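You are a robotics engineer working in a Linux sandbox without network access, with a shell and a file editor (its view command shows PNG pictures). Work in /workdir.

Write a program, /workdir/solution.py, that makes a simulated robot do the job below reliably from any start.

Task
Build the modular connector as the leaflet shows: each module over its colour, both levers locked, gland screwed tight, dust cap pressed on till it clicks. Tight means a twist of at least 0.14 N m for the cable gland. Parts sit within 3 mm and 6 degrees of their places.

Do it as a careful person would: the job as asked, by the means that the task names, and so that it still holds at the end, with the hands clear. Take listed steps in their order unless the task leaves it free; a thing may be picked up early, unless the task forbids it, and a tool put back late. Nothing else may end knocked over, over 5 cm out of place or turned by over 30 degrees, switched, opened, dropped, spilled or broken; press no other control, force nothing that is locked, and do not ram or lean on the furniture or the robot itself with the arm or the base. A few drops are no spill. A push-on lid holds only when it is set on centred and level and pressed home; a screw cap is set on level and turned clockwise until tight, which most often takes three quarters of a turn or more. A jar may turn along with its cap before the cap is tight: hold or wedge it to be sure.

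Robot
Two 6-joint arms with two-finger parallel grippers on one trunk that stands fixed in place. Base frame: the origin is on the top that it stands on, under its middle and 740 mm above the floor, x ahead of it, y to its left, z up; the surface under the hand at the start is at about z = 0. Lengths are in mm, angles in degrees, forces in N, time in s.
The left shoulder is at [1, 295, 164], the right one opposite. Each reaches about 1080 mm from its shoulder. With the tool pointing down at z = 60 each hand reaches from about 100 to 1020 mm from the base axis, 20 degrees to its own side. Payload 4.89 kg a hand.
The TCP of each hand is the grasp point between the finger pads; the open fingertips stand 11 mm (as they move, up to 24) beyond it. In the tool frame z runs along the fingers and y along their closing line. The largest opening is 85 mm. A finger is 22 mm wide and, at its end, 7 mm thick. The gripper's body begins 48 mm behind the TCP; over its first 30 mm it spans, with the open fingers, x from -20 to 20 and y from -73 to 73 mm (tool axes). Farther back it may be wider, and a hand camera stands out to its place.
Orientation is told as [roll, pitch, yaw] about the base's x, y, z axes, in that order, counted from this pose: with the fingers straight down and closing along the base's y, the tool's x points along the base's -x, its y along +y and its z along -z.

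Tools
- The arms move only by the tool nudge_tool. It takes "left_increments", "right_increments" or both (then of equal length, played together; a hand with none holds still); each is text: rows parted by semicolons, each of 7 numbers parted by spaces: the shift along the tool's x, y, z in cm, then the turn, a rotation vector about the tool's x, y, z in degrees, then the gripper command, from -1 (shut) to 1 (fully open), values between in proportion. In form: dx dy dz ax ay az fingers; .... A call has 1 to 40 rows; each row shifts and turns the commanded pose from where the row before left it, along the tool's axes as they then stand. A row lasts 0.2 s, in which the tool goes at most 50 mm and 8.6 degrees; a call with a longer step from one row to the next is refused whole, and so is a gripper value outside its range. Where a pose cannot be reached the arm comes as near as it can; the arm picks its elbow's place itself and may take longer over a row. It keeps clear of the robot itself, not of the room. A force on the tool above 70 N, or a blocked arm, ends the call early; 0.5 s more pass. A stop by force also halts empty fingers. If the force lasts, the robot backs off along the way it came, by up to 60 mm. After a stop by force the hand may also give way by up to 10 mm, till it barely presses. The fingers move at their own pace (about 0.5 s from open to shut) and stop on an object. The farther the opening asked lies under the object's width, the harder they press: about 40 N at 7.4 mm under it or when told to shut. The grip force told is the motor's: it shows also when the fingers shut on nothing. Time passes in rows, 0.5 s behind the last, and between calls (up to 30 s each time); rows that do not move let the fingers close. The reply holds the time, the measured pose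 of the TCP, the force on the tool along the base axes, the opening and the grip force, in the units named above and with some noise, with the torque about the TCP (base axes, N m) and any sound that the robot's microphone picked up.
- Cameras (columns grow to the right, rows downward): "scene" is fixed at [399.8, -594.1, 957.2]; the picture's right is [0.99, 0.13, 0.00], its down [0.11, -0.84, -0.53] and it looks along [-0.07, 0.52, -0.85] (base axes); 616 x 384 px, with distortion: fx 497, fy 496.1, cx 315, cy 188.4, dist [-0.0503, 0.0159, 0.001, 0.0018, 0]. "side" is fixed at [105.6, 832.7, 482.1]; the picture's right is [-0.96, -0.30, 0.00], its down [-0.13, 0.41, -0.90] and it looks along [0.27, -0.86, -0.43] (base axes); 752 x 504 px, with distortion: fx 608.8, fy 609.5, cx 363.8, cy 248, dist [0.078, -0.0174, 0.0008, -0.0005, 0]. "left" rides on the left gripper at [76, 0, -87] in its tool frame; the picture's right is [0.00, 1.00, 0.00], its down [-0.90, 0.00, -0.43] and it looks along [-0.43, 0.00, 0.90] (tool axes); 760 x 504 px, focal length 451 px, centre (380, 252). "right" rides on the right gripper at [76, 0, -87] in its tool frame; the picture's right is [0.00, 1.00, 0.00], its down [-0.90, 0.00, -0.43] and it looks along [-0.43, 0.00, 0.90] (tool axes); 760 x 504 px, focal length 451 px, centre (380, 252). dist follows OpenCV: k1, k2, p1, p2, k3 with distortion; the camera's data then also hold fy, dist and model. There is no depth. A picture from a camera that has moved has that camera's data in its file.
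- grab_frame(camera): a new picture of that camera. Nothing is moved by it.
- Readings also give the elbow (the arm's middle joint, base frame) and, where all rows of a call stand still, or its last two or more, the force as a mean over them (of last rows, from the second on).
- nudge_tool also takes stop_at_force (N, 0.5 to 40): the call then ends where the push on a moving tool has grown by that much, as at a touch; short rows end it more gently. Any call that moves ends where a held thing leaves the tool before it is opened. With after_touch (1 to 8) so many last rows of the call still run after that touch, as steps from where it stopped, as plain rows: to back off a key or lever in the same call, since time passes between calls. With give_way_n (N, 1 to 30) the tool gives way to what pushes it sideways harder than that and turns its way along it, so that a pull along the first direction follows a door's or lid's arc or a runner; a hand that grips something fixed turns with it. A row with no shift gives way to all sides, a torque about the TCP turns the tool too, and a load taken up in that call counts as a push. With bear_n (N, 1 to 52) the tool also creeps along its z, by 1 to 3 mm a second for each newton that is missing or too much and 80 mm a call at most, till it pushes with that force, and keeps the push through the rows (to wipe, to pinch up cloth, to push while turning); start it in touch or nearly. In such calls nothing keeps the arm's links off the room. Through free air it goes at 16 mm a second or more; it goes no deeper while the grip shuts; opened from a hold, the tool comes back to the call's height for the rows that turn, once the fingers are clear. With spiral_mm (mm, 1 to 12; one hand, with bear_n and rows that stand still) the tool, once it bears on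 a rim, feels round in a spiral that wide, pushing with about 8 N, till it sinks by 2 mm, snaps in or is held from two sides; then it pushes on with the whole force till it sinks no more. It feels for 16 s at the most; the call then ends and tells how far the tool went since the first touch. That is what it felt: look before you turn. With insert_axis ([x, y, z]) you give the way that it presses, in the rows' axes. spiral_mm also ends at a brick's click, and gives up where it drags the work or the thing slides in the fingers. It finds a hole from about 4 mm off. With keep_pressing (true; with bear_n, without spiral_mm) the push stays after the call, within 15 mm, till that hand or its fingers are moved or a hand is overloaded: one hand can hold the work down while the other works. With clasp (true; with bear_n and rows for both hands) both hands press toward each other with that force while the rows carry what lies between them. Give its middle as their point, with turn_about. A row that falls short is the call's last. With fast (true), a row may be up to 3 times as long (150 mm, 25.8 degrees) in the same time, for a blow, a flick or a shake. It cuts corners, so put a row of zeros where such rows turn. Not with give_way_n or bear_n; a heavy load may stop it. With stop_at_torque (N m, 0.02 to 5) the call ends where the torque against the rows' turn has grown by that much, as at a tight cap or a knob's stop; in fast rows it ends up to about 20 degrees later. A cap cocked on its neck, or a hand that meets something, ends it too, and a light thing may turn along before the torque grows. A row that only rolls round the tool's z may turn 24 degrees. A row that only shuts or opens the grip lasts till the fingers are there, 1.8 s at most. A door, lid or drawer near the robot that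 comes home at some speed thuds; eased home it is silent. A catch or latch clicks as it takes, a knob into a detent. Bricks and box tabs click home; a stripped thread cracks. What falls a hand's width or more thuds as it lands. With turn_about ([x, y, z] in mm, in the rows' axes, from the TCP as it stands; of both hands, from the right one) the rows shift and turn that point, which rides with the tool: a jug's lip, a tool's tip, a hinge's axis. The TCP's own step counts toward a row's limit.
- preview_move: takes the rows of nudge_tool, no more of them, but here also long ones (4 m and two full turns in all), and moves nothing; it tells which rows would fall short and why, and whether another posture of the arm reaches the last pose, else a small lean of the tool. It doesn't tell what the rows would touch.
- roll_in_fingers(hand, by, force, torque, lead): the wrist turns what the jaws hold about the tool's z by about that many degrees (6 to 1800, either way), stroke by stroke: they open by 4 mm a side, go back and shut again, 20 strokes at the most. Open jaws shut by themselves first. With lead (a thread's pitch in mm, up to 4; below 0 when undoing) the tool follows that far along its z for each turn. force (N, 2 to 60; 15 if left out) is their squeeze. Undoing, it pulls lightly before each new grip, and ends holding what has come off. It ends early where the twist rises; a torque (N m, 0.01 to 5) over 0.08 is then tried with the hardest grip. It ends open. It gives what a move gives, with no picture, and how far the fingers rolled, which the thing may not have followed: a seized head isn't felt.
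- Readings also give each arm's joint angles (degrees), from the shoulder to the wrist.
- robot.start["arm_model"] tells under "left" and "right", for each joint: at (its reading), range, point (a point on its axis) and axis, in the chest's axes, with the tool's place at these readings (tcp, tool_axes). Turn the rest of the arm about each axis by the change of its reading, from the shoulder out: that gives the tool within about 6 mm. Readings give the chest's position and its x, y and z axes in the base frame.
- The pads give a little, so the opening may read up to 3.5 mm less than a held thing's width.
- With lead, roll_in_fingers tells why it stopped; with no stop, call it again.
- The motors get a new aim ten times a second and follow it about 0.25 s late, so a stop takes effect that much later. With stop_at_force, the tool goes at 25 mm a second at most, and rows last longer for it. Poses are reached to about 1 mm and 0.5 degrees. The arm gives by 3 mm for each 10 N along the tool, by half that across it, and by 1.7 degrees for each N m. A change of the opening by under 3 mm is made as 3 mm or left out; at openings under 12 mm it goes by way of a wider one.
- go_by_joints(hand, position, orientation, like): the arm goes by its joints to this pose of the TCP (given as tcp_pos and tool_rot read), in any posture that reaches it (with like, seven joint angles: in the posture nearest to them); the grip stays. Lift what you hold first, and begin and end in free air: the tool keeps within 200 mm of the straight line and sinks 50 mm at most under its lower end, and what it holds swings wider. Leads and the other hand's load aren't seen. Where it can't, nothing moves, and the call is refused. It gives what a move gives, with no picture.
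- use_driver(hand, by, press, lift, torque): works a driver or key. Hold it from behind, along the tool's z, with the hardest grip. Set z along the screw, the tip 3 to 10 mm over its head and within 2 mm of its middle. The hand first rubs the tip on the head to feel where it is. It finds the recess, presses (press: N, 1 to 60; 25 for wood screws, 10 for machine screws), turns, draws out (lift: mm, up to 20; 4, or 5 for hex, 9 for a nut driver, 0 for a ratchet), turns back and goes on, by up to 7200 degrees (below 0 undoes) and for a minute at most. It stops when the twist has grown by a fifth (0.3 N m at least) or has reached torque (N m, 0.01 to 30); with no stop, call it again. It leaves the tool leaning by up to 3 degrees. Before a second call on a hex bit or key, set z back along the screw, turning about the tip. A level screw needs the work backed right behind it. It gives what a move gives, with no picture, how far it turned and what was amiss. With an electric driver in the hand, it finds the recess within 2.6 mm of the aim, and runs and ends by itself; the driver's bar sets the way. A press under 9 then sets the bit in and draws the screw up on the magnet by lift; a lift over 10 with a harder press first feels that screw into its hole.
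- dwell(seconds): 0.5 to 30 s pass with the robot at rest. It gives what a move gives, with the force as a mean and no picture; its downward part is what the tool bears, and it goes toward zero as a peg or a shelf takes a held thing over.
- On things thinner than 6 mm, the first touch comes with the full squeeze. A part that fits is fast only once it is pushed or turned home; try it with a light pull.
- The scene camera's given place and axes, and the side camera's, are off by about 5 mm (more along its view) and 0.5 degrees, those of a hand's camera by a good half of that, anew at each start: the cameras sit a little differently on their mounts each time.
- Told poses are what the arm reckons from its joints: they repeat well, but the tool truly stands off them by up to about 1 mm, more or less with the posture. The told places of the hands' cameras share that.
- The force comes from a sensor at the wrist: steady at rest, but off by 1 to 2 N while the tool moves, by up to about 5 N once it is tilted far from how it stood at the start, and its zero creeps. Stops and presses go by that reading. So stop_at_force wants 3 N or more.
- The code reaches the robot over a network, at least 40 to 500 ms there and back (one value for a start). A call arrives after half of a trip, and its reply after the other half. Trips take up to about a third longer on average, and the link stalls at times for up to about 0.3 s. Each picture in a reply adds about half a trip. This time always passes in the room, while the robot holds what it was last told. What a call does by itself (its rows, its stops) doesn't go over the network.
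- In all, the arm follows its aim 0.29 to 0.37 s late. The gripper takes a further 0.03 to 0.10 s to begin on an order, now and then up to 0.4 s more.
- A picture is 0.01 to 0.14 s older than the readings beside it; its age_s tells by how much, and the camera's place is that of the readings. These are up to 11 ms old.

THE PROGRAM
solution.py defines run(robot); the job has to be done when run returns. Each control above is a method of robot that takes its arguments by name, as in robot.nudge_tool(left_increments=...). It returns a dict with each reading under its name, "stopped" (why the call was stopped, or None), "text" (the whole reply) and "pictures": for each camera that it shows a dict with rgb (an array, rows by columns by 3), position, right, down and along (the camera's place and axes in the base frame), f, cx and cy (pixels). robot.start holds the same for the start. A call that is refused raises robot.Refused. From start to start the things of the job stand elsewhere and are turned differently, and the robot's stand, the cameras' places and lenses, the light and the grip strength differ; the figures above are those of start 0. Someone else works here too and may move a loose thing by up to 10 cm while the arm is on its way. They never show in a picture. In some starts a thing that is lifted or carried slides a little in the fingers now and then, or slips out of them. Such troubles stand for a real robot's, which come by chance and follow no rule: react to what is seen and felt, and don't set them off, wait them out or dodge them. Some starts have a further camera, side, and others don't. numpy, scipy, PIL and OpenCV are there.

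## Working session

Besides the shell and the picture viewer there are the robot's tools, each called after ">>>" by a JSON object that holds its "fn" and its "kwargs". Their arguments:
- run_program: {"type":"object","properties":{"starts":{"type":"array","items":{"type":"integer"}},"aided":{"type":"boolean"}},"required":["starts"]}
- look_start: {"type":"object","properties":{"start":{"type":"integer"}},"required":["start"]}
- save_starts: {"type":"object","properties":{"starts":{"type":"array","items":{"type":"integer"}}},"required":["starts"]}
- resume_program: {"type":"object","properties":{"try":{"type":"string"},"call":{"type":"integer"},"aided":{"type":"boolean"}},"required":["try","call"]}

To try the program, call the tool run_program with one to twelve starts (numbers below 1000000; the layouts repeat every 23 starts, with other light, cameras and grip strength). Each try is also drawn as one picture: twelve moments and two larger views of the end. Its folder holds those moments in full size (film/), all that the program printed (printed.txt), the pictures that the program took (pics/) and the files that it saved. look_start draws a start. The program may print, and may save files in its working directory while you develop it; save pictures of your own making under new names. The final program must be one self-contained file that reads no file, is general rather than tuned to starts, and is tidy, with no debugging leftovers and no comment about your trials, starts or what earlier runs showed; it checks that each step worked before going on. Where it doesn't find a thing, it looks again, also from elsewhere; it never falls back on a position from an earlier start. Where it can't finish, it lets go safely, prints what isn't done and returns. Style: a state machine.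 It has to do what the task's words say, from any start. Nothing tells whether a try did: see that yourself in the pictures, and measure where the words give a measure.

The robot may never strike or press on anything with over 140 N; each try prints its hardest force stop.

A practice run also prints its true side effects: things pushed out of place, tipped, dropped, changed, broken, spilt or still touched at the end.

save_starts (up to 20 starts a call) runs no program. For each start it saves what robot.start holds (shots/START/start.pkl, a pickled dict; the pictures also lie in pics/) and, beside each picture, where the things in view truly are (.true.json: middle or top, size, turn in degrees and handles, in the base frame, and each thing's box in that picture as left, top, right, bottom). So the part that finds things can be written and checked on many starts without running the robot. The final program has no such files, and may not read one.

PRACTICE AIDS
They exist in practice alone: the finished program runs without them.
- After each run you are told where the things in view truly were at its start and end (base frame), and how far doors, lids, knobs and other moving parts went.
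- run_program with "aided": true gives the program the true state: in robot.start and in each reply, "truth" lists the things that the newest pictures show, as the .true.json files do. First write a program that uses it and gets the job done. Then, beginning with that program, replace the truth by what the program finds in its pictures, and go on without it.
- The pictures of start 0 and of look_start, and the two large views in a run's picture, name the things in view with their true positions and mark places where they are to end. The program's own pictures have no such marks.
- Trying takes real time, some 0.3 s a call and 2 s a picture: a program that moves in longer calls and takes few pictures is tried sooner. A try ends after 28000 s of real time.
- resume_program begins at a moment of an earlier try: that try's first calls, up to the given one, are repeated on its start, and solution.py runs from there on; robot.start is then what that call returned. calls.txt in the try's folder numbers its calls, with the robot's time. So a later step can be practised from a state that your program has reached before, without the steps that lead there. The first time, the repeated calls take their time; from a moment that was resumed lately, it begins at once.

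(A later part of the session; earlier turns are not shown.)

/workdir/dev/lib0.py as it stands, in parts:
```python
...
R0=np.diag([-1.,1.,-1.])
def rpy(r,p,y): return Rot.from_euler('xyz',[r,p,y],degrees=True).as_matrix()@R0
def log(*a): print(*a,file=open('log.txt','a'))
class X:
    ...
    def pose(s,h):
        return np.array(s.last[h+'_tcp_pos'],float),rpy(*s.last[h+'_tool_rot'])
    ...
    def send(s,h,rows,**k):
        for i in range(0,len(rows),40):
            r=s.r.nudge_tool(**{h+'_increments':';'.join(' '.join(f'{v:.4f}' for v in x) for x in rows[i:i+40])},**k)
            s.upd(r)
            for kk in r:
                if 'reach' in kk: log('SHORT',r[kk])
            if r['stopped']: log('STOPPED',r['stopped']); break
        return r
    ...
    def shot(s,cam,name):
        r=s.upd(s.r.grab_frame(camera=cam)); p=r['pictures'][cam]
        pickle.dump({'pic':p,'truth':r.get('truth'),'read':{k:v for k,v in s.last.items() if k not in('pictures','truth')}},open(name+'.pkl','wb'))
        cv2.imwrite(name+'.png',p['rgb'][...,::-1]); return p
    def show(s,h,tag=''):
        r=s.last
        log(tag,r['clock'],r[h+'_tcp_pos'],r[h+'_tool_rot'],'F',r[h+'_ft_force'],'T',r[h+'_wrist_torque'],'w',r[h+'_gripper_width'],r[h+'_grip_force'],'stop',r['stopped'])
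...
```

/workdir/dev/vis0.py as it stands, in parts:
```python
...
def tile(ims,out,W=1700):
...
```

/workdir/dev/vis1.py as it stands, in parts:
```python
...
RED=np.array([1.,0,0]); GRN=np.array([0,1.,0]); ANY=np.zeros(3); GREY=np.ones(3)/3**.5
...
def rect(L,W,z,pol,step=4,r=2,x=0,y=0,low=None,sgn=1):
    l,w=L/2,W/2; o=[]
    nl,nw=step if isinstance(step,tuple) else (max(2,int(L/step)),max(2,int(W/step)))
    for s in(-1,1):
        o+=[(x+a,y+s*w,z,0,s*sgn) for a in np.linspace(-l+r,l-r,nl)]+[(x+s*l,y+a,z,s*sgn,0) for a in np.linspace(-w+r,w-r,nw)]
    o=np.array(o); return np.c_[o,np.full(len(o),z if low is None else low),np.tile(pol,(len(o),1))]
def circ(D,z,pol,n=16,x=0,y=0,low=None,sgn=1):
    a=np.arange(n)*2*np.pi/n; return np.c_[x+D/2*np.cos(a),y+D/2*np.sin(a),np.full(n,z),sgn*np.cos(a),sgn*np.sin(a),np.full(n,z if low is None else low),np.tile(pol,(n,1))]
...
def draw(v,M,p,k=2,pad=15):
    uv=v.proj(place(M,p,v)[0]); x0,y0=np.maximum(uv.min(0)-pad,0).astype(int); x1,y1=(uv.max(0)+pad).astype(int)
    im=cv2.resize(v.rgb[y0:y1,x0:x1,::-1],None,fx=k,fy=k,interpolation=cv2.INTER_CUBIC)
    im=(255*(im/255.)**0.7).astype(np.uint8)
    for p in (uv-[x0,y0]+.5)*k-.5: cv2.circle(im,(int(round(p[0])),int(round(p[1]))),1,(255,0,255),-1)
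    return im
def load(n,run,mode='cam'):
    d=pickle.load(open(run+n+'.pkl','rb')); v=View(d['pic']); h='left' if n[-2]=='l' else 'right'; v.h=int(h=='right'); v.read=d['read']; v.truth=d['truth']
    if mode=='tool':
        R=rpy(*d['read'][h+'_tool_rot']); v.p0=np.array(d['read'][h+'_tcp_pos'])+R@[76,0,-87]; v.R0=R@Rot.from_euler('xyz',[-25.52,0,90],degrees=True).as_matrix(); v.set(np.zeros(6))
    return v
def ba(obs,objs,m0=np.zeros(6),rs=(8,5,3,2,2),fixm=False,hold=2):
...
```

```bash
cd /workdir && cat > tmp/ba3.py <<'E'
import sys; sys.path.insert(0,'dev')
from vis1 import *
R='runs/006_start0/'; R5='runs/005_start0/'
mL=np.array([-0.65,-1.9,2.,0.27,-0.25,0.19]); mR=np.array([-1.33,0.14,1.39,-0.13,0.16,-0.15])
ims=[]
def do(vs,fn,p,d,m,rs=(5,4,3,2,2),show=(0,),k=2,hold=1):
    m,o=ba([(v,'o') for v in vs],{'o':(fn,p,d)},m0=m,fixm=True,rs=rs,hold=hold); o=o['o']
    for i in show: ims.append(draw(vs[i],fn(o[3:]),o,k))
L=lambda n,k,r=R:[load(f'{n}{i}_l0',r,'tool') for i in range(k)]
do(L('gasket',3),lambda d:np.vstack([rect(d[0],d[1],d[4],GRN,4,5,low=d[5]),rect(d[2],d[3],d[4],GRN,4,3,low=d[5],sgn=-1)]),(304,118,-10),(141,50,133,42,14,8.),mL,k=1)
do(L('hood',3),lambda d:np.vstack([rect(d[0],d[1],d[2],-RED,4,6),rect(d[3],d[4],d[5],ANY,4,4),circ(d[6],d[5],RED,24)]),(421,249,-68),(141,50,55,135,44,58,26),mL,k=1)
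do(L('gland',3),lambda d:np.vstack([circ(d[0],d[1],GREY,24),circ(d[2],d[1],-RED,24)]),(258,354,-65),(13,46.5,18),mL,show=(0,1),k=4)
do(L('cap',3),lambda d:np.vstack([circ(d[0],d[1],-RED,24)]),(336,26,-65),(22,14.5),mL,k=3)
vs=[load(f'module_r{i}',R5,'tool') for i in range(4)]
do(vs,lambda d:np.vstack([rect(d[0],d[1],d[2],-RED,2,2)]+[circ(d[3],d[2],RED,8,x=a*d[4],y=b*d[5]) for a in(-.5,.5) for b in (-1.5,-.5,.5,1.5)]),(306,-308,-86),(16,38,35,3,7.5,8.5),mR,show=(1,2),k=2)
vs=[load(f'pin_r{i}',R5,'tool') for i in range(4)]
do(vs,lambda d:np.vstack([rect(d[0],d[1],d[2],-RED,3,4),rect(d[3],d[4],d[5],-RED,3,4),circ(d[6],d[7],RED,16,x=20)]),(375,-80,-90),(100,30,4,66,24,22,5.5,43),mR,show=(1,),k=2,rs=(8,6,4,3,2,2),hold=0)
tile(ims,'tmp/a.png',1400)
E
python3 tmp/ba3.py | grep -v mount
```

```text
o [303.26 117.4   -9.68 141.23  50.08 133.67  42.48  12.88   8.21]
med [0.11 0.08 0.07]Traceback (most recent call last):
  File "/workdir/tmp/ba3.py", line 11, in <module>
    do(L('hood',3),lambda d:np.vstack([rect(d[0],d[1],d[2],-RED,4,6),rect(d[3],d[4],d[5],ANY,4,4),circ(d[6],d[5],RED,24)]),(421,249,-68),(141,50,55,135,44,58,26),mL,k=1)
    ~~^^^^^^^^^^^^^^^^^^^^^^^^^^^^^^^^^^^^^^^^^^^^^^^^^^^^^^^^^^^^^^^^^^^^^^^^^^^^^^^^^^^^^^^^^^^^^^^^^^^^^^^^^^^^^^^^^^^^^^^^^^^^^^^^^^^^^^^^^^^^^^^^^^^^^^^^^^^^^^^^^^^
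  File "/workdir/tmp/ba3.py", line 7, in do
    m,o=ba([(v,'o') for v in vs],{'o':(fn,p,d)},m0=m,fixm=True,rs=rs,hold=hold); o=o['o']
        ~~^^^^^^^^^^^^^^^^^^^^^^^^^^^^^^^^^^^^^^^^^^^^^^^^^^^^^^^^^^^^^^^^^^^^^
  File "/workdir/dev/vis1.py", line 68, in ba
    x=least_squares(tot,x,max_nfev=3).x
      ~~~~~~~~~~~~~^^^^^^^^^^^^^^^^^^
    return func(*args, **kwargs)
    result = trf(vector_fun.fun, vector_fun.jac, x0, f0, J0, lb, ub, ftol, xtol,
                 gtol, max_nfev, x_scale, loss_function, tr_solver,
                 tr_options.copy(), verbose, callback=callback_wrapped)
    return trf_no_bounds(
        fun, jac, x0, f0, J0, ftol, xtol, gtol, max_nfev, x_scale,
        loss_function, tr_solver, tr_options, verbose, callback=callback)
    f_new = fun(x_new)
    self._update_fun()
    ~~~~~~~~~~~~~~~~^^
    self.f = self.fun_wrapped(xp_copy(self.x))
             ~~~~~~~~~~~~~~~~^^^^^^^^^^^^^^^^^
    return np.atleast_1d(self.fun(x))
                         ~~~~~~~~^^^
    return self.f(x, *self.args, **self.kwargs)
           ~~~~~~^^^^^^^^^^^^^^^^^^^^^^^^^^^^^^
  File "/workdir/dev/vis1.py", line 67, in tot
    o=un(x); return np.concatenate([res(x)*w,(x[:6]-m0)*(1e3 if fixm else 1)*[.3,.3,.3,3,3,3]]+[(o[n][3:]-o0[n][3:])*(50 if it<hold else .1) for n in names])
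                                    ~~~^^^
  File "/workdir/dev/vis1.py", line 61, in res
    v.set(x[:6]); out.append((((v.proj(place(P[n],o[n],v)[0])-q)*nn).sum(1))[m>0])
                                ~~~~~~~~~~~~~~~~~~~~~~~~~~~~~^~
ValueError: operands could not be broadcast together with shapes (204,2) (206,2) 
```

View /workdir/tmp/a.png

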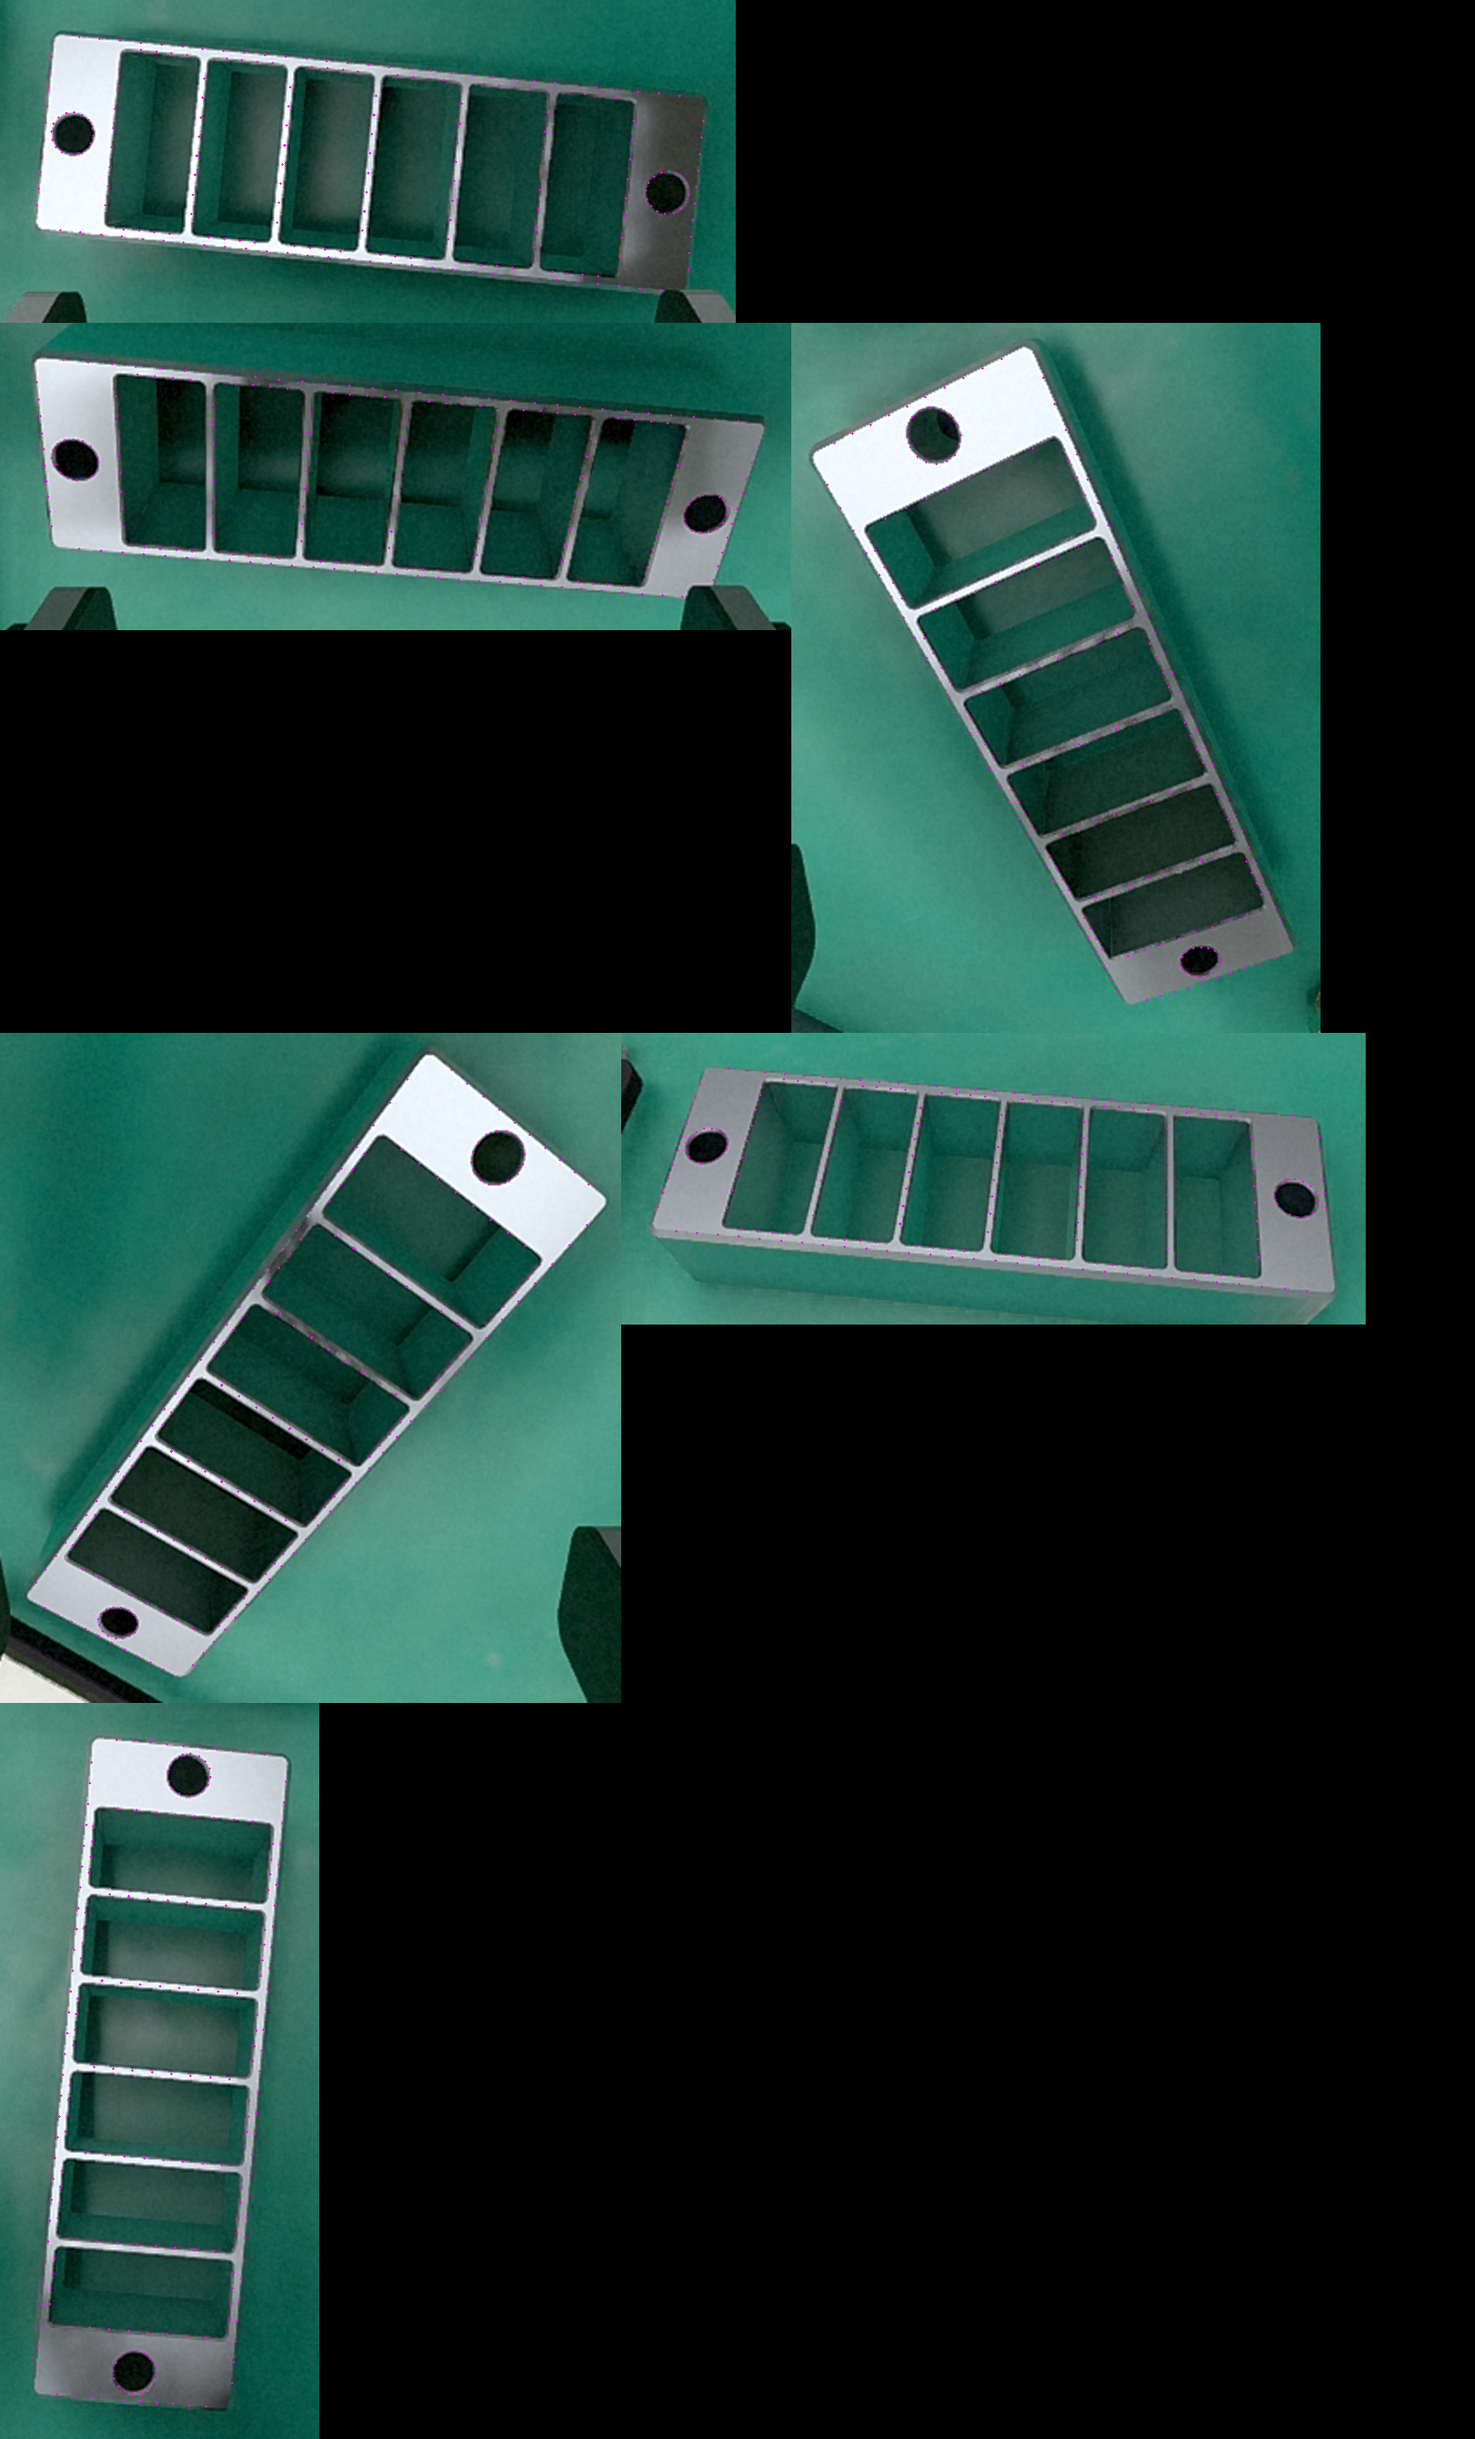

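```bash
cd /workdir && rm tmp/a.png; sed -i 's/GRN,4,/GRN,(30,10),/g; s/-RED,4,6/-RED,(30,10),6/; s/ANY,4,4/ANY,(30,10),4/; s/-RED,2,2/-RED,(6,16),2/; s/-RED,3,4/-RED,(20,8),4/g' tmp/ba3.py; python3 tmp/ba3.py 2>&1 | grep -v mount | tail -14
```

```text
o [303.26 117.4   -9.67 141.2   50.07 133.68  42.48  12.89   8.21]
med [0.11 0.08 0.06]
o [421.22 248.57 -68.18 141.3   50.25  53.41 134.73  41.15  57.6   25.52]
med [0.16 0.17 0.13]
o [258.  354.  -65.   13.   46.5  18. ]
med [1.14 0.96 0.99]
o [336.   26.  -65.   22.   14.5]
med [0.46 1.24 0.62]
o [ 305.85 -308.62  -85.27   16.36   38.21   35.49    2.61    7.01    8.49]
med [0.6  0.27 0.36 0.56]
o [375.   -80.6  -89.75 103.69  31.59   5.22  70.12  26.13  22.86   5.52  43.48]
med [0.3  0.15 0.52 0.13]
```

View /workdir/tmp/a.png

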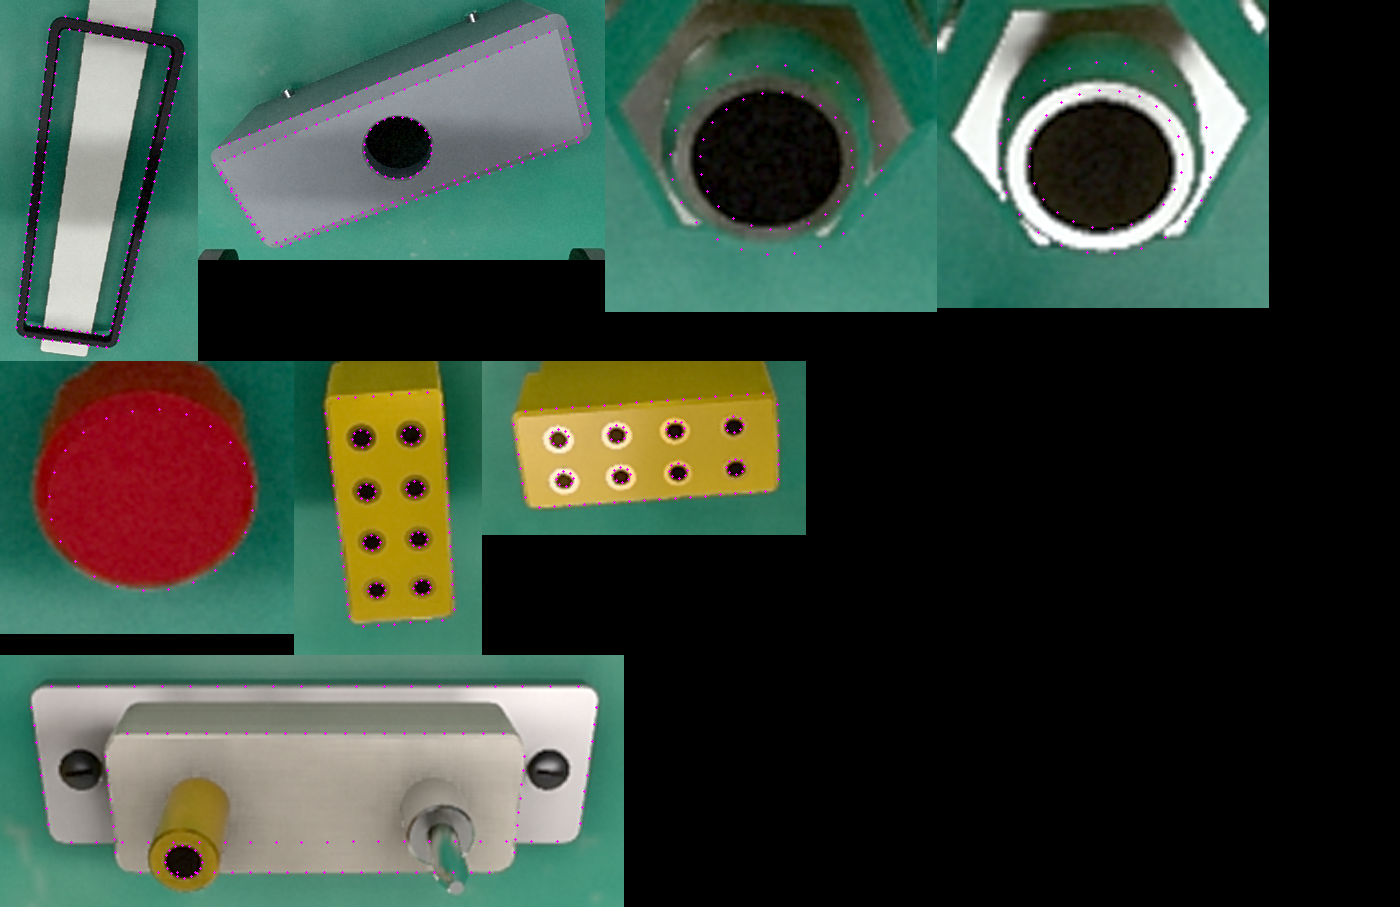

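```bash
cd /workdir && cat > dev/e4.py <<'E'
def run(robot):
    x=X(robot); T=x.truth; D=rpy(0,0,0)
    cmd={h:x.pose(h) for h in ('left','right')}
    def go(h,*way,step=40,ang=8,**k):
        rows=x.rows(h,way,step,ang,start=cmd[h]); cmd[h]=(np.array(way[-1][0],float),way[-1][1]); return x.send(h,rows,**k)
    def err(h,tag):
        p,R=x.pose(h); log(tag,np.round(p-cmd[h][0],1),np.round(Rot.from_matrix(R@cmd[h][1].T).as_rotvec(degrees=True),1))
    def prev(h,*way):
        rows=x.rows(h,way,5000,180,start=cmd[h])
        r=robot.preview_move(**{h+'_increments':';'.join(' '.join(f'{v:.4f}' for v in q) for q in rows)}); return r
    go('left',((559,36,400),D),((450,300,400),D)); err('left','a')
    go('right',((400,-300,200),D)); err('right','b')
    rng=np.random.default_rng(0)
    for d,a in ((1.2,.6),(2,1),(3,1.5),(5,3),(10,6),(30,8)):
        for k in range(4):
            u=rng.normal(size=3); u/=np.linalg.norm(u)
            go('right',(cmd['right'][0]+u*d,Rot.from_euler('z',a*(-1)**k,degrees=True).as_matrix()@cmd['right'][1])); err('right',f'{d} {a} {np.round(u,1)}')
    go('right',((400,-300,200),D))
    r=prev('right',((200,-380,200),D),((200,-380,50),D)); log(r)
    r=prev('right',((400,-380,200),D)); log(r)
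    for z in (45,130):
      for yaw in (-90,0,90):
        for ang in (10,50):
            o=''
            for d in (170,185,200,215,230,250):
                q=np.array([60+d*np.cos(np.radians(ang)),-420+d*np.sin(np.radians(ang)),z]); R=rpy(0,0,yaw)
                r=prev('right',((400,-300,z),R),(q,R)); o+='x' if 'short' in r['text'] and 'row 2' in r['text'] else '.'
            log(z,yaw,ang,o)
    go('right',((578,-193,450),D)); log(x.last['right_joint angles'])
    go('left',((350,0,200),D))
    for q in ((177,-339),(229,-353),(170,-195),(160,-380),(300,-380)):
        for yaw in (-130,-90,-50,50,90,130):
            R=rpy(0,0,yaw); r=prev('left',((350,0,150),R),((*q,150),R),((*q,45),R)); log(q,yaw,r['text'][:150].replace('\n',' '))
    go('left',((300,-200,150),rpy(0,0,-90)),((177,-339,150),rpy(0,0,-90))); x.show('left'); x.shot('scene','s1'); x.shot('side','s2')
E
cat dev/lib0.py dev/e4.py > solution.py
```

```text
(no output)
```

>>> {"fn": "run_program", "kwargs": {"starts": [0], "aided": true}}

```text
start 0: the program ran to its end; ended at 53 s after 136 calls; force stops 0; side effects: none; picture: runs/007_start0/film.png
truly, at the start (base frame, mm): base housing middle [238.0, -80.0, 17.0], turned -64.0 degrees; module frame middle [275.0, 238.0, 13.0], turned -96.0 degrees; guide pin middle [375.0, -60.0, 29.0], turned -90.0 degrees; guide bush middle [375.0, -100.0, 25.0], turned -90.0 degrees; power module middle [381.0, -190.0, 18.0], turned -110.0 degrees; pin module middle [240.0, -255.0, 18.0], turned -104.0 degrees; air module middle [242.0, -341.0, 18.0], turned -83.0 degrees; signal module middle [177.0, -339.0, 18.0], turned -58.0 degrees; control module middle [306.0, -308.0, 18.0], turned -86.0 degrees; earth module middle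 [355.0, -244.0, 18.0], turned -89.0 degrees; profile gasket middle [304.0, 118.0, 11.0], turned -10.0 degrees; connector hood middle [421.0, 249.0, 29.0], turned -68.0 degrees; cable gland middle [258.0, 354.0, 23.0], turned -65.0 degrees; dust cap middle [336.0, 26.0, 7.0], turned -87.0 degrees; leaflet middle [641.0, -18.0, 133.0], turned -103.0 degrees; parts carton middle [695.0, -420.0, 75.0], turned -92.0 degrees
truly, at the end (base frame, mm): base housing middle [238.0, -80.0, 17.0], turned -64.0 degrees; module frame middle [275.0, 238.0, 13.0], turned -96.0 degrees; guide pin middle [375.0, -60.0, 29.0], turned -90.0 degrees; guide bush middle [375.0, -100.0, 25.0], turned -90.0 degrees; power module middle [381.0, -190.0, 18.0], turned -110.0 degrees; pin module middle [240.0, -255.0, 18.0], turned -104.0 degrees; air module middle [242.0, -341.0, 18.0], turned -83.0 degrees; signal module middle [177.0, -339.0, 18.0], turned -58.0 degrees; control module middle [306.0, -308.0, 18.0], turned -86.0 degrees; earth module middle [355.0, -244.0, 18.0], turned -89.0 degrees; profile gasket middle [304.0, 118.0, 11.0], turned -10.0 degrees; connector hood middle [421.0, 249.0, 29.0], turned -68.0 degrees; cable gland middle [258.0, 354.0, 23.0], turned -65.0 degrees; dust cap middle [336.0, 26.0, 7.0], turned -87.0 degrees; right locking lever middle [276.0, -156.0, 16.0], turned to -0.0 degrees (shut 0.0, open 52.0); left locking lever middle [200.0, -3.0, 16.0], turned to -0.0 degrees (shut 0.0, open 52.0)
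truly, parts that move: right locking lever turns from 0 (shut) to 52 (open) degrees: -0 at the start, -0 to -0 on the way, -0 at the end; left locking lever turns from 0 (shut) to 52 (open) degrees: -0 at the start, -0 to -0 on the way, -0 at the end
```

```bash
cd /workdir && cut -c1-520 runs/007_start0/log.txt
```

```text
a [ 0.2  0.  -0.3] [-0.2  0.  -0.1]
b [-0.1  0.   0.1] [-0.1  0.  -0.1]
1.2 0.6 [ 0.2 -0.2  1. ] [-0.5  0.2  0. ] [ 0.   0.  -0.2]
1.2 0.6 [ 0.2 -0.8  0.6] [-0.4  0.   0.5] [ 0.   0.  -0.1]
1.2 0.6 [ 0.7  0.5 -0.4] [-0.5 -0.6  0.1] [ 0.   0.  -0.2]
1.2 0.6 [-0.9 -0.4  0. ] [-0.4  0.1 -0.2] [ 0.   0.  -0.1]
2 1 [-0.9 -0.1 -0.5] [-0.5 -0.  -0.3] [ 0.   0.  -0.1]
2 1 [-0.8 -0.6 -0.3] [ 0.5 -0.   0.5] [ 0.   0.  -0.1]
2 1 [ 0.4  0.9 -0.1] [-0.7  0.1 -0.2] [0. 0. 0.]
2 1 [ 0.9 -0.4  0.2] [0.2 0.1 0.7] [0. 0. 0.]
3 1.5 [ 0.8  0.1 -0.6] [ 0.1 -0.   0.5] [0.  0.  0.1]
3 1.5 [-0.9 -0.4  0.2] [-0.   0.3 -0.3] [0. 0. 0.]
3 1.5 [-1.  -0.2 -0.2] [-0.2 -0.7  0.3] [0.  0.  0.1]
3 1.5 [0.8 0.3 0.5] [ 0.  -0.6  0.3] [0.  0.  0.1]
5 3 [-0.6 -0.1  0.8] [-0.3 -0.   0.2] [ 0.   0.  -0.1]
5 3 [ 0.6 -0.5  0.6] [-0.2 -0.  -0. ] [0.  0.  0.2]
5 3 [0.9 0.5 0.2] [-0.2  0.   0.4] [ 0.  -0.1 -0.1]
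5 3 [-0.1  0.6  0.8] [ 0.  -0.2  0.1] [ 0.  -0.1  0.2]
10 6 [0.8 0.6 0.2] [-0.  -0.7  0.2] [-0.1 -0.1 -0.1]
10 6 [-0.9 -0.   0.5] [ 0.2 -0.   0.3] [-0.  -0.1  0. ]
10 6 [-0.9  0.3  0.3] [-0.5  0.1  0.6] [ 0.  -0.1 -0.2]
10 6 [ 0.5 -0.8 -0.4] [-0.   0.1  0.2] [-0.  -0.1  0. ]
30 8 [-0.2 -0.5  0.8] [-0.1  0.1  0.5] [ 0.1 -0.1 -0.2]
30 8 [-0.8  0.5 -0.4] [ 0.2 -0.8  0. ] [-0.1 -0.1  0.1]
30 8 [0.7 0.6 0.3] [ 0.2 -0.4  0.1] [-0.1 -0.  -0.3]
30 8 [-1.   0.   0.3] [0.3 0.1 0.5] [-0.  -0.2 -0. ]
{'stopped': None, 'text': "right hand would fall short: row 1, 2 (row 1: the arm would meet the robot's body; short by 31.0 mm and 0.0 degrees; no clear posture reaches the last pose from here; it does with the tool turned by [-21.0, 21.0, 0.0] degrees about the base axes)", 'right hand would fall short': "row 1, 2 (row 1: the arm would meet the robot's body; short by 31.0 mm and 0.0 degrees; no clear posture reaches the last pose from here; it does with the tool turned by [-21.0, 21.0, 0.0] degrees about the base 
{'stopped': None, 'text': 'every row is in reach', 'every row is in reach': '', 'truth': [{'name': 'base housing', 'centre': [238.0, -80.0, 17.0], 'size': [168.0, 50.0, 34.0], 'yaw': -64.0, 'tilt': 0, 'foot_top_z': [0.0, 34.0]}, {'name': 'module frame', 'centre': [275.0, 238.0, 13.0], 'size': [132.0, 41.0, 26.0], 'yaw': -96.0, 'tilt': 0, 'foot_top_z': [0.0, 26.0]}, {'name': 'guide pin', 'centre': [375.0, -60.0, 29.0], 'size': [11.0, 11.0, 45.0], 'yaw': -90.0, 'tilt': 0, 'foot_top_z': [6.0, 51.0]}, {'name': 'guide b
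45 -90 10 xxxxx.
45 -90 50 xxxxx.
45 0 10 xxxxx.
45 0 50 xxxxx.
45 90 10 xxxxx.
45 90 50 xxxxx.
130 -90 10 xxx...
130 -90 50 xxx...
130 0 10 xx....
130 0 50 xxx...
130 90 10 xxx...
130 90 50 xxx...
[10.1, 9.9, 0.0, 63.9, 73.8, 90.1, 10.1]
(177, -339) -130 left hand would fall short: row 2, 3 (row 2: the arm would meet the other arm; short by 21.0 mm and 0.0 degrees; another posture of the arm reaches th
(177, -339) -90 left hand would fall short: row 2, 3 (row 2: the arm would meet the other arm; short by 39.0 mm and 0.0 degrees; no clear posture reaches the last pos
(177, -339) -50 left hand would fall short: row 2, 3 (row 2: the arm would meet the other arm; short by 25.0 mm and 0.0 degrees; no clear posture reaches the last pos
(177, -339) 50 left hand would fall short: row 2, 3 (row 2: the arm would meet the other arm; short by 21.0 mm and 0.0 degrees; no clear posture reaches the last pos
(177, -339) 90 left hand would fall short: row 2, 3 (row 2: the arm would meet the other arm; short by 39.0 mm and 0.0 degrees; no clear posture reaches the last pos
(177, -339) 130 left hand would fall short: row 2, 3 (row 2: joint 6 at its end (1 is at the shoulder); short by 323.0 mm and 1.0 degrees; no clear posture reaches th
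(229, -353) -130 every row is in reach
(229, -353) -90 every row is in reach
(229, -353) -50 every row is in reach
(229, -353) 50 every row is in reach
(229, -353) 90 every row is in reach
(229, -353) 130 left hand would fall short: row 2, 3 (row 2: joint 6 at its end (1 is at the shoulder); short by 316.0 mm and 0.0 degrees; another posture of the arm 
(170, -195) -130 every row is in reach
(170, -195) -90 every row is in reach
(170, -195) -50 every row is in reach
(170, -195) 50 left hand would fall short: row 2, 3 (row 2: the arm would meet the other arm; short by 14.0 mm and 0.0 degrees; no clear posture reaches the last pos
(170, -195) 90 every row is in reach
(170, -195) 130 left hand would fall short: row 2, 3 (row 2: joint 6 at its end (1 is at the shoulder); short by 212.0 mm and 1.0 degrees; another posture of the arm 
(160, -380) -130 left hand would fall short: row 2, 3 (row 2: the arm would meet the other arm; short by 62.0 mm and 0.0 degrees; no clear posture reaches the last pos
(160, -380) -90 left hand would fall short: row 2, 3 (row 2: the arm would meet the other arm; short by 72.0 mm and 0.0 degrees; no clear posture reaches the last pos
(160, -380) -50 left hand would fall short: row 2, 3 (row 2: the arm would meet the other arm; short by 68.0 mm and 0.0 degrees; no clear posture reaches the last pos
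(160, -380) 50 left hand would fall short: row 2, 3 (row 2: the arm would meet the other arm; short by 62.0 mm and 0.0 degrees; no clear posture reaches the last pos
(160, -380) 90 left hand would fall short: row 2, 3 (row 2: the arm would meet the other arm; short by 72.0 mm and 0.0 degrees; no clear posture reaches the last pos
(160, -380) 130 left hand would fall short: row 2, 3 (row 2: joint 6 at its end (1 is at the shoulder); short by 368.0 mm and 1.0 degrees; no clear posture reaches th
(300, -380) -130 every row is in reach
(300, -380) -90 every row is in reach
(300, -380) -50 every row is in reach
(300, -380) 50 every row is in reach
(300, -380) 90 every row is in reach
(300, -380) 130 left hand would fall short: row 2, 3 (row 2: joint 6 at its end (1 is at the shoulder); short by 313.0 mm and 1.0 degrees; another posture of the arm 
SHORT row 17 (row 17: the arm would meet the other arm; short by 17.0 mm and 0.0 degrees)
 53.0 [187.8, -325.9, 150.1] [0.0, 0.2, -90.2] F [0.3, 0.9, 0.0] T [-0.14, 0.04, -0.01] w 85.1 0.0 stop None
```

```bash
cd /workdir && python3 - <<'E'
import numpy as np,re
np.set_printoptions(precision=2,suppress=True)
L=open('runs/007_start0/log.txt').read().split('\n')[2:26]
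rng=np.random.default_rng(0); c=np.array([400,-300,200.]); i=0; yaw=0
for d,a in ((1.2,.6),(2,1),(3,1.5),(5,3),(10,6),(30,8)):
    for k in range(4):
        u=rng.normal(size=3); u/=np.linalg.norm(u); c=c+u*d; yaw+=a*(-1)**k
        g=[np.array(x.split(),float) for x in re.findall(r'\[([^]]*)\]',L[i])]; i+=1
        print(c,np.round(c+g[1],1),round(yaw,1),round(yaw+g[2][2],1))
E
```

```text
[ 400.23 -300.24  201.15] [ 399.7 -300.   201.2] 0.6 0.4
[ 400.42 -301.22  201.82] [ 400.  -301.2  202.3] 0.0 -0.1
[ 401.31 -300.57  201.34] [ 400.8 -301.2  201.4] 0.6 0.4
[ 400.23 -301.1   201.37] [ 399.8 -301.   201.2] 0.0 -0.1
[ 398.48 -301.27  200.43] [ 398.  -301.3  200.1] 1.0 0.9
[ 396.96 -302.4   199.78] [ 397.5 -302.4  200.3] 0.0 -0.1
[ 397.69 -300.55  199.55] [ 397.  -300.4  199.3] 1.0 1.0
[ 399.44 -301.4   200.  ] [ 399.6 -301.3  200.7] 0.0 0.0
[ 401.75 -301.16  198.1 ] [ 401.8 -301.2  198.6] 1.5 1.6
[ 399.12 -302.47  198.73] [ 399.1 -302.2  198.4] 0.0 0.0
[ 396.22 -303.07  198.27] [ 396.  -303.8  198.6] 1.5 1.6
[ 398.6  -302.12  199.83] [ 398.6 -302.7  200.1] 0.0 0.1
[ 395.42 -302.75  203.64] [ 395.1 -302.8  203.8] 3.0 2.9
[ 398.44 -305.3   206.7 ] [ 398.2 -305.3  206.7] 0.0 0.2
[ 402.71 -302.82  207.54] [ 402.5 -302.8  207.9] 3.0 2.9
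[ 402.07 -299.86  211.52] [ 402.1 -300.1  211.6] 0.0 0.2
[ 410.04 -294.04  213.1 ] [ 410.  -294.7  213.3] 6.0 5.9
[ 401.26 -294.08  217.88] [ 401.5 -294.1  218.2] 0.0 0.0
[ 392.15 -291.28  220.92] [ 391.6 -291.2  221.5] 6.0 5.8
[ 396.71 -299.05  216.58] [ 396.7 -298.9  216.8] 0.0 0.0
[ 390.6  -315.44  240.95] [ 390.5 -315.3  241.4] 8.0 7.8
[ 367.67 -300.23  228.99] [ 367.9 -301.   229. ] 0.0 0.1
[ 389.7  -281.86  237.8 ] [ 389.9 -282.3  237.9] 8.0 7.7
[ 361.05 -281.19  246.69] [ 361.4 -281.1  247.2] 0.0 0.0
```

```bash
cd /workdir && cat > dev/e5.py <<'E'
def run(robot):
    x=X(robot); D=rpy(0,0,0); h='right'
    cmd={h:x.pose(h) for h in ('left','right')}; rec=[]
    def go(h,*way,step=40,ang=8,**k):
        rows=x.rows(h,way,step,ang,start=cmd[h]); cmd[h]=(np.array(way[-1][0],float),way[-1][1]); return x.send(h,rows,**k)
    def note(tag): rec.append((tag,cmd[h],x.pose(h),x.last[h+'_joint angles']))
    R=rpy(0,0,-60)
    go(h,((300,-100,200),R),((250,-80,100),R)); note('0')
    for ax in range(3):
        for i in range(16):
            go(h,(cmd[h][0]+np.eye(3)[ax]*.25,R)); note('xyz'[ax])
    for i in range(12):
        go(h,(cmd[h][0],rpy(0,0,-60+.15*(i+1)))); note('w')
    rng=np.random.default_rng(1); c=np.array([250.3,-80.4,100])
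    for i in range(10):
        u=rng.normal(size=3); u/=np.linalg.norm(u)
        go(h,(c+u*5,rpy(0,0,-60+rng.normal()*2)),(c,R)); note('rep')
    for i in range(16):
        go(h,(cmd[h][0]-[0,0,1.5],R)); note('down')
    pickle.dump(rec,open('rec.pkl','wb'))
E
cat dev/lib0.py dev/e5.py > solution.py
```

```text
(no output)
```

>>> {"fn": "run_program", "kwargs": {"starts": [0]}}

```text
start 0: the program ran to its end; ended at 93 s after 87 calls; force stops 0; side effects: none; picture: runs/008_start0/film.png
truly, at the start (base frame, mm): base housing middle [238.0, -80.0, 17.0], turned -64.0 degrees; module frame middle [275.0, 238.0, 13.0], turned -96.0 degrees; guide pin middle [375.0, -60.0, 29.0], turned -90.0 degrees; guide bush middle [375.0, -100.0, 25.0], turned -90.0 degrees; power module middle [381.0, -190.0, 18.0], turned -110.0 degrees; pin module middle [240.0, -255.0, 18.0], turned -104.0 degrees; air module middle [242.0, -341.0, 18.0], turned -83.0 degrees; signal module middle [177.0, -339.0, 18.0], turned -58.0 degrees; control module middle [306.0, -308.0, 18.0], turned -86.0 degrees; earth module middle [355.0, -244.0, 18.0], turned -89.0 degrees; profile gasket middle [304.0, 118.0, 11.0], turned -10.0 degrees; connector hood middle [421.0, 249.0, 29.0], turned -68.0 degrees; cable gland middle [258.0, 354.0, 23.0], turned -65.0 degrees; dust cap middle [336.0, 26.0, 7.0], turned -87.0 degrees; leaflet middle [641.0, -18.0, 133.0], turned -103.0 degrees; parts carton middle [695.0, -420.0, 75.0], turned -92.0 degrees
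truly, at the end (base frame, mm): base housing middle [238.0, -80.0, 17.0], turned -64.0 degrees; module frame middle [275.0, 238.0, 13.0], turned -96.0 degrees; guide pin middle [375.0, -60.0, 29.0], turned -90.0 degrees; guide bush middle [375.0, -100.0, 25.0], turned -90.0 degrees; power module middle [381.0, -190.0, 18.0], turned -110.0 degrees; pin module middle [240.0, -255.0, 18.0], turned -104.0 degrees; air module middle [242.0, -341.0, 18.0], turned -83.0 degrees; signal module middle [177.0, -339.0, 18.0], turned -58.0 degrees; control module middle [306.0, -308.0, 18.0], turned -86.0 degrees; earth module middle [355.0, -244.0, 18.0], turned -89.0 degrees; profile gasket middle [304.0, 118.0, 11.0], turned -10.0 degrees; connector hood middle [421.0, 249.0, 29.0], turned -68.0 degrees; cable gland middle [258.0, 354.0, 23.0], turned -65.0 degrees; dust cap middle [336.0, 26.0, 7.0], turned -87.0 degrees; right locking lever middle [276.0, -156.0, 16.0], turned to -0.0 degrees (shut 0.0, open 52.0); left locking lever middle [200.0, -3.0, 16.0], turned to -0.0 degrees (shut 0.0, open 52.0)
truly, parts that move: right locking lever turns from 0 (shut) to 52 (open) degrees: -0 at the start, -0 to -0 on the way, -0 at the end; left locking lever turns from 0 (shut) to 52 (open) degrees: -0 at the start, -0 to -0 on the way, -0 at the end
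```

```bash
cd /workdir && python3 - <<'E'
import pickle,numpy as np,sys
sys.path.insert(0,'dev'); from lib0 import *
np.set_printoptions(precision=2,suppress=True)
last=None
for t,c,m,j in pickle.load(open('runs/008_start0/rec.pkl','rb')):
    e=Rot.from_matrix(m[1]@R0).as_euler('xyz',degrees=True)
    if last is None or np.abs(m[0]-last[0]).max()>.15 or np.abs(e-last[1]).max()>.15 or t in('rep','down'): print(t,c[0],round(Rot.from_matrix(c[1]@R0).as_euler('xyz',degrees=True)[2],2),m[0],e)
    last=(m[0],e)
E
```

```text
0 [250. -80. 100.] -60.0 [249.4 -80.4 100.7] [  0.   -0.3 -60.1]
x [250.25 -80.   100.  ] -60.0 [250.4 -80.5 100.6] [  0.1  -0.2 -60. ]
x [251.5 -80.  100. ] -60.0 [251.3 -80.2 100.6] [  0.1  -0.2 -60. ]
x [252.5 -80.  100. ] -60.0 [252.2 -80.2 100.5] [  0.1  -0.2 -60. ]
x [253.75 -80.   100.  ] -60.0 [253.2 -80.  100.6] [  0.1  -0.2 -60. ]
y [254. -79. 100.] -60.0 [253.1 -79.  100.4] [  0.1  -0.2 -60. ]
y [254. -78. 100.] -60.0 [253.2 -78.  100.5] [  0.1  -0.2 -60. ]
y [254.   -76.75 100.  ] -60.0 [253.1 -77.  100.5] [  0.1  -0.2 -60. ]
z [254.  -76.  100.5] -60.0 [253.  -76.3 101.3] [  0.1  -0.2 -60. ]
z [254.   -76.   101.25] -60.0 [252.8 -76.1 102.3] [  0.   -0.2 -60. ]
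z [254.  -76.  102.5] -60.0 [252.9 -76.2 103. ] [  0.   -0.2 -60. ]
z [254.   -76.   103.75] -60.0 [252.8 -76.2 104.3] [  0.   -0.2 -60. ]
w [254. -76. 104.] -59.7 [252.8 -76.2 104.3] [  0.1  -0.2 -59.5]
w [254. -76. 104.] -59.1 [252.8 -76.2 104.3] [  0.   -0.2 -59. ]
w [254. -76. 104.] -58.65 [252.8 -76.2 104.2] [  0.   -0.2 -58.5]
w [254. -76. 104.] -58.2 [252.9 -76.2 104.2] [ -0.   -0.2 -58. ]
rep [250.3 -80.4 100. ] -60.0 [249.7 -80.7 100.3] [  0.1  -0.2 -60.1]
rep [250.3 -80.4 100. ] -60.0 [249.3 -80.9 100.5] [  0.1  -0.2 -59.9]
rep [250.3 -80.4 100. ] -60.0 [249.3 -80.8 100.2] [  0.1  -0.2 -60. ]
rep [250.3 -80.4 100. ] -60.0 [249.6 -80.8  99.8] [  0.   -0.2 -59.8]
rep [250.3 -80.4 100. ] -60.0 [249.6 -80.7 100.1] [  0.   -0.2 -59.8]
rep [250.3 -80.4 100. ] -60.0 [249.6 -80.6 100.4] [  0.   -0.2 -60. ]
rep [250.3 -80.4 100. ] -60.0 [249.3 -80.8 100.1] [  0.   -0.2 -59.9]
rep [250.3 -80.4 100. ] -60.0 [249.5 -80.8 100.3] [  0.   -0.2 -60. ]
rep [250.3 -80.4 100. ] -60.0 [249.5 -80.7 100. ] [  0.1  -0.2 -59.8]
rep [250.3 -80.4 100. ] -60.0 [249.4 -80.6 100.3] [  0.1  -0.2 -59.8]
down [250.3 -80.4  98.5] -60.0 [249.4 -80.8  98.8] [  0.1  -0.2 -59.8]
down [250.3 -80.4  97. ] -60.0 [249.3 -80.9  96.9] [  0.1  -0.2 -59.8]
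down [250.3 -80.4  95.5] -60.0 [249.6 -81.   95.8] [  0.1  -0.2 -59.8]
down [250.3 -80.4  94. ] -60.0 [249.7 -80.8  94.1] [  0.1  -0.2 -59.8]
down [250.3 -80.4  92.5] -60.0 [249.5 -80.9  92.4] [  0.1  -0.2 -59.8]
down [250.3 -80.4  91. ] -60.0 [249.5 -81.   91.4] [  0.1  -0.2 -59.8]
down [250.3 -80.4  89.5] -60.0 [249.4 -80.9  89.5] [  0.1  -0.2 -59.8]
down [250.3 -80.4  88. ] -60.0 [249.5 -81.   87.9] [  0.1  -0.2 -59.8]
down [250.3 -80.4  86.5] -60.0 [249.5 -81.   86.8] [  0.1  -0.2 -59.8]
down [250.3 -80.4  85. ] -60.0 [249.4 -80.9  85.1] [  0.1  -0.2 -59.8]
down [250.3 -80.4  83.5] -60.0 [249.4 -81.1  83.9] [  0.1  -0.2 -59.8]
down [250.3 -80.4  82. ] -60.0 [249.6 -81.2  81.9] [  0.1  -0.2 -59.8]
down [250.3 -80.4  80.5] -60.0 [249.5 -80.9  80.4] [  0.1  -0.2 -59.8]
down [250.3 -80.4  79. ] -60.0 [249.4 -81.1  79.2] [  0.1  -0.2 -59.8]
down [250.3 -80.4  77.5] -60.0 [249.3 -81.   77.6] [  0.1  -0.2 -59.8]
down [250.3 -80.4  76. ] -60.0 [249.4 -81.1  76.6] [  0.1  -0.2 -59.8]
```

```bash
cd /workdir && cat > dev/e6.py <<'E'
def run(robot):
    x=X(robot); D=rpy(0,0,0)
    def prev(h,*way):
        rows=x.rows(h,way,5000,180)
        r=robot.preview_move(**{h+'_increments':';'.join(' '.join(f'{v:.4f}' for v in q) for q in rows)}); return r['text']
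    x.go('left',((559,36,400),D),((450,300,400),D,0.25))
    x.go('right',((450,-350,450),D))
    for j1,r,z in ((25,420,520),(40,330,620),(55,300,680)):
        a=np.radians(j1); p=np.array([60+r*np.cos(a)-133*np.sin(a),-420+r*np.sin(a)+133*np.cos(a),z])
        x.go('right',(p,rpy(0,0,j1))); log(j1,p.round(),x.last['right_joint angles'],x.last['right_elbow'])
        x.go('left',((350,150,160),D))
        for q in ((177,-339),(176,-362),(200,-400),(160,-290),(150,-200),(250,-70),(150,0),(480,-320)):
            o=''
            for yaw in (-150,-120,-90,-60,-30,0,30,60,90):
                R=rpy(0,0,yaw); t=prev('left',((350,150,140),R),((*q,140),R),((*q,45),R)); o+='.' if 'every' in t else 'o' if 'other arm' in t else 'b' if 'body' in t else 'j'
            log(q,o)
        x.shot('side',f's{j1}')
    for z in (45,150,300):
        log(z,prev('left',((350,0,z),D),((0,0,z),D))[:130])
E
cat dev/lib0.py dev/e6.py > solution.py
```

```text
(no output)
```

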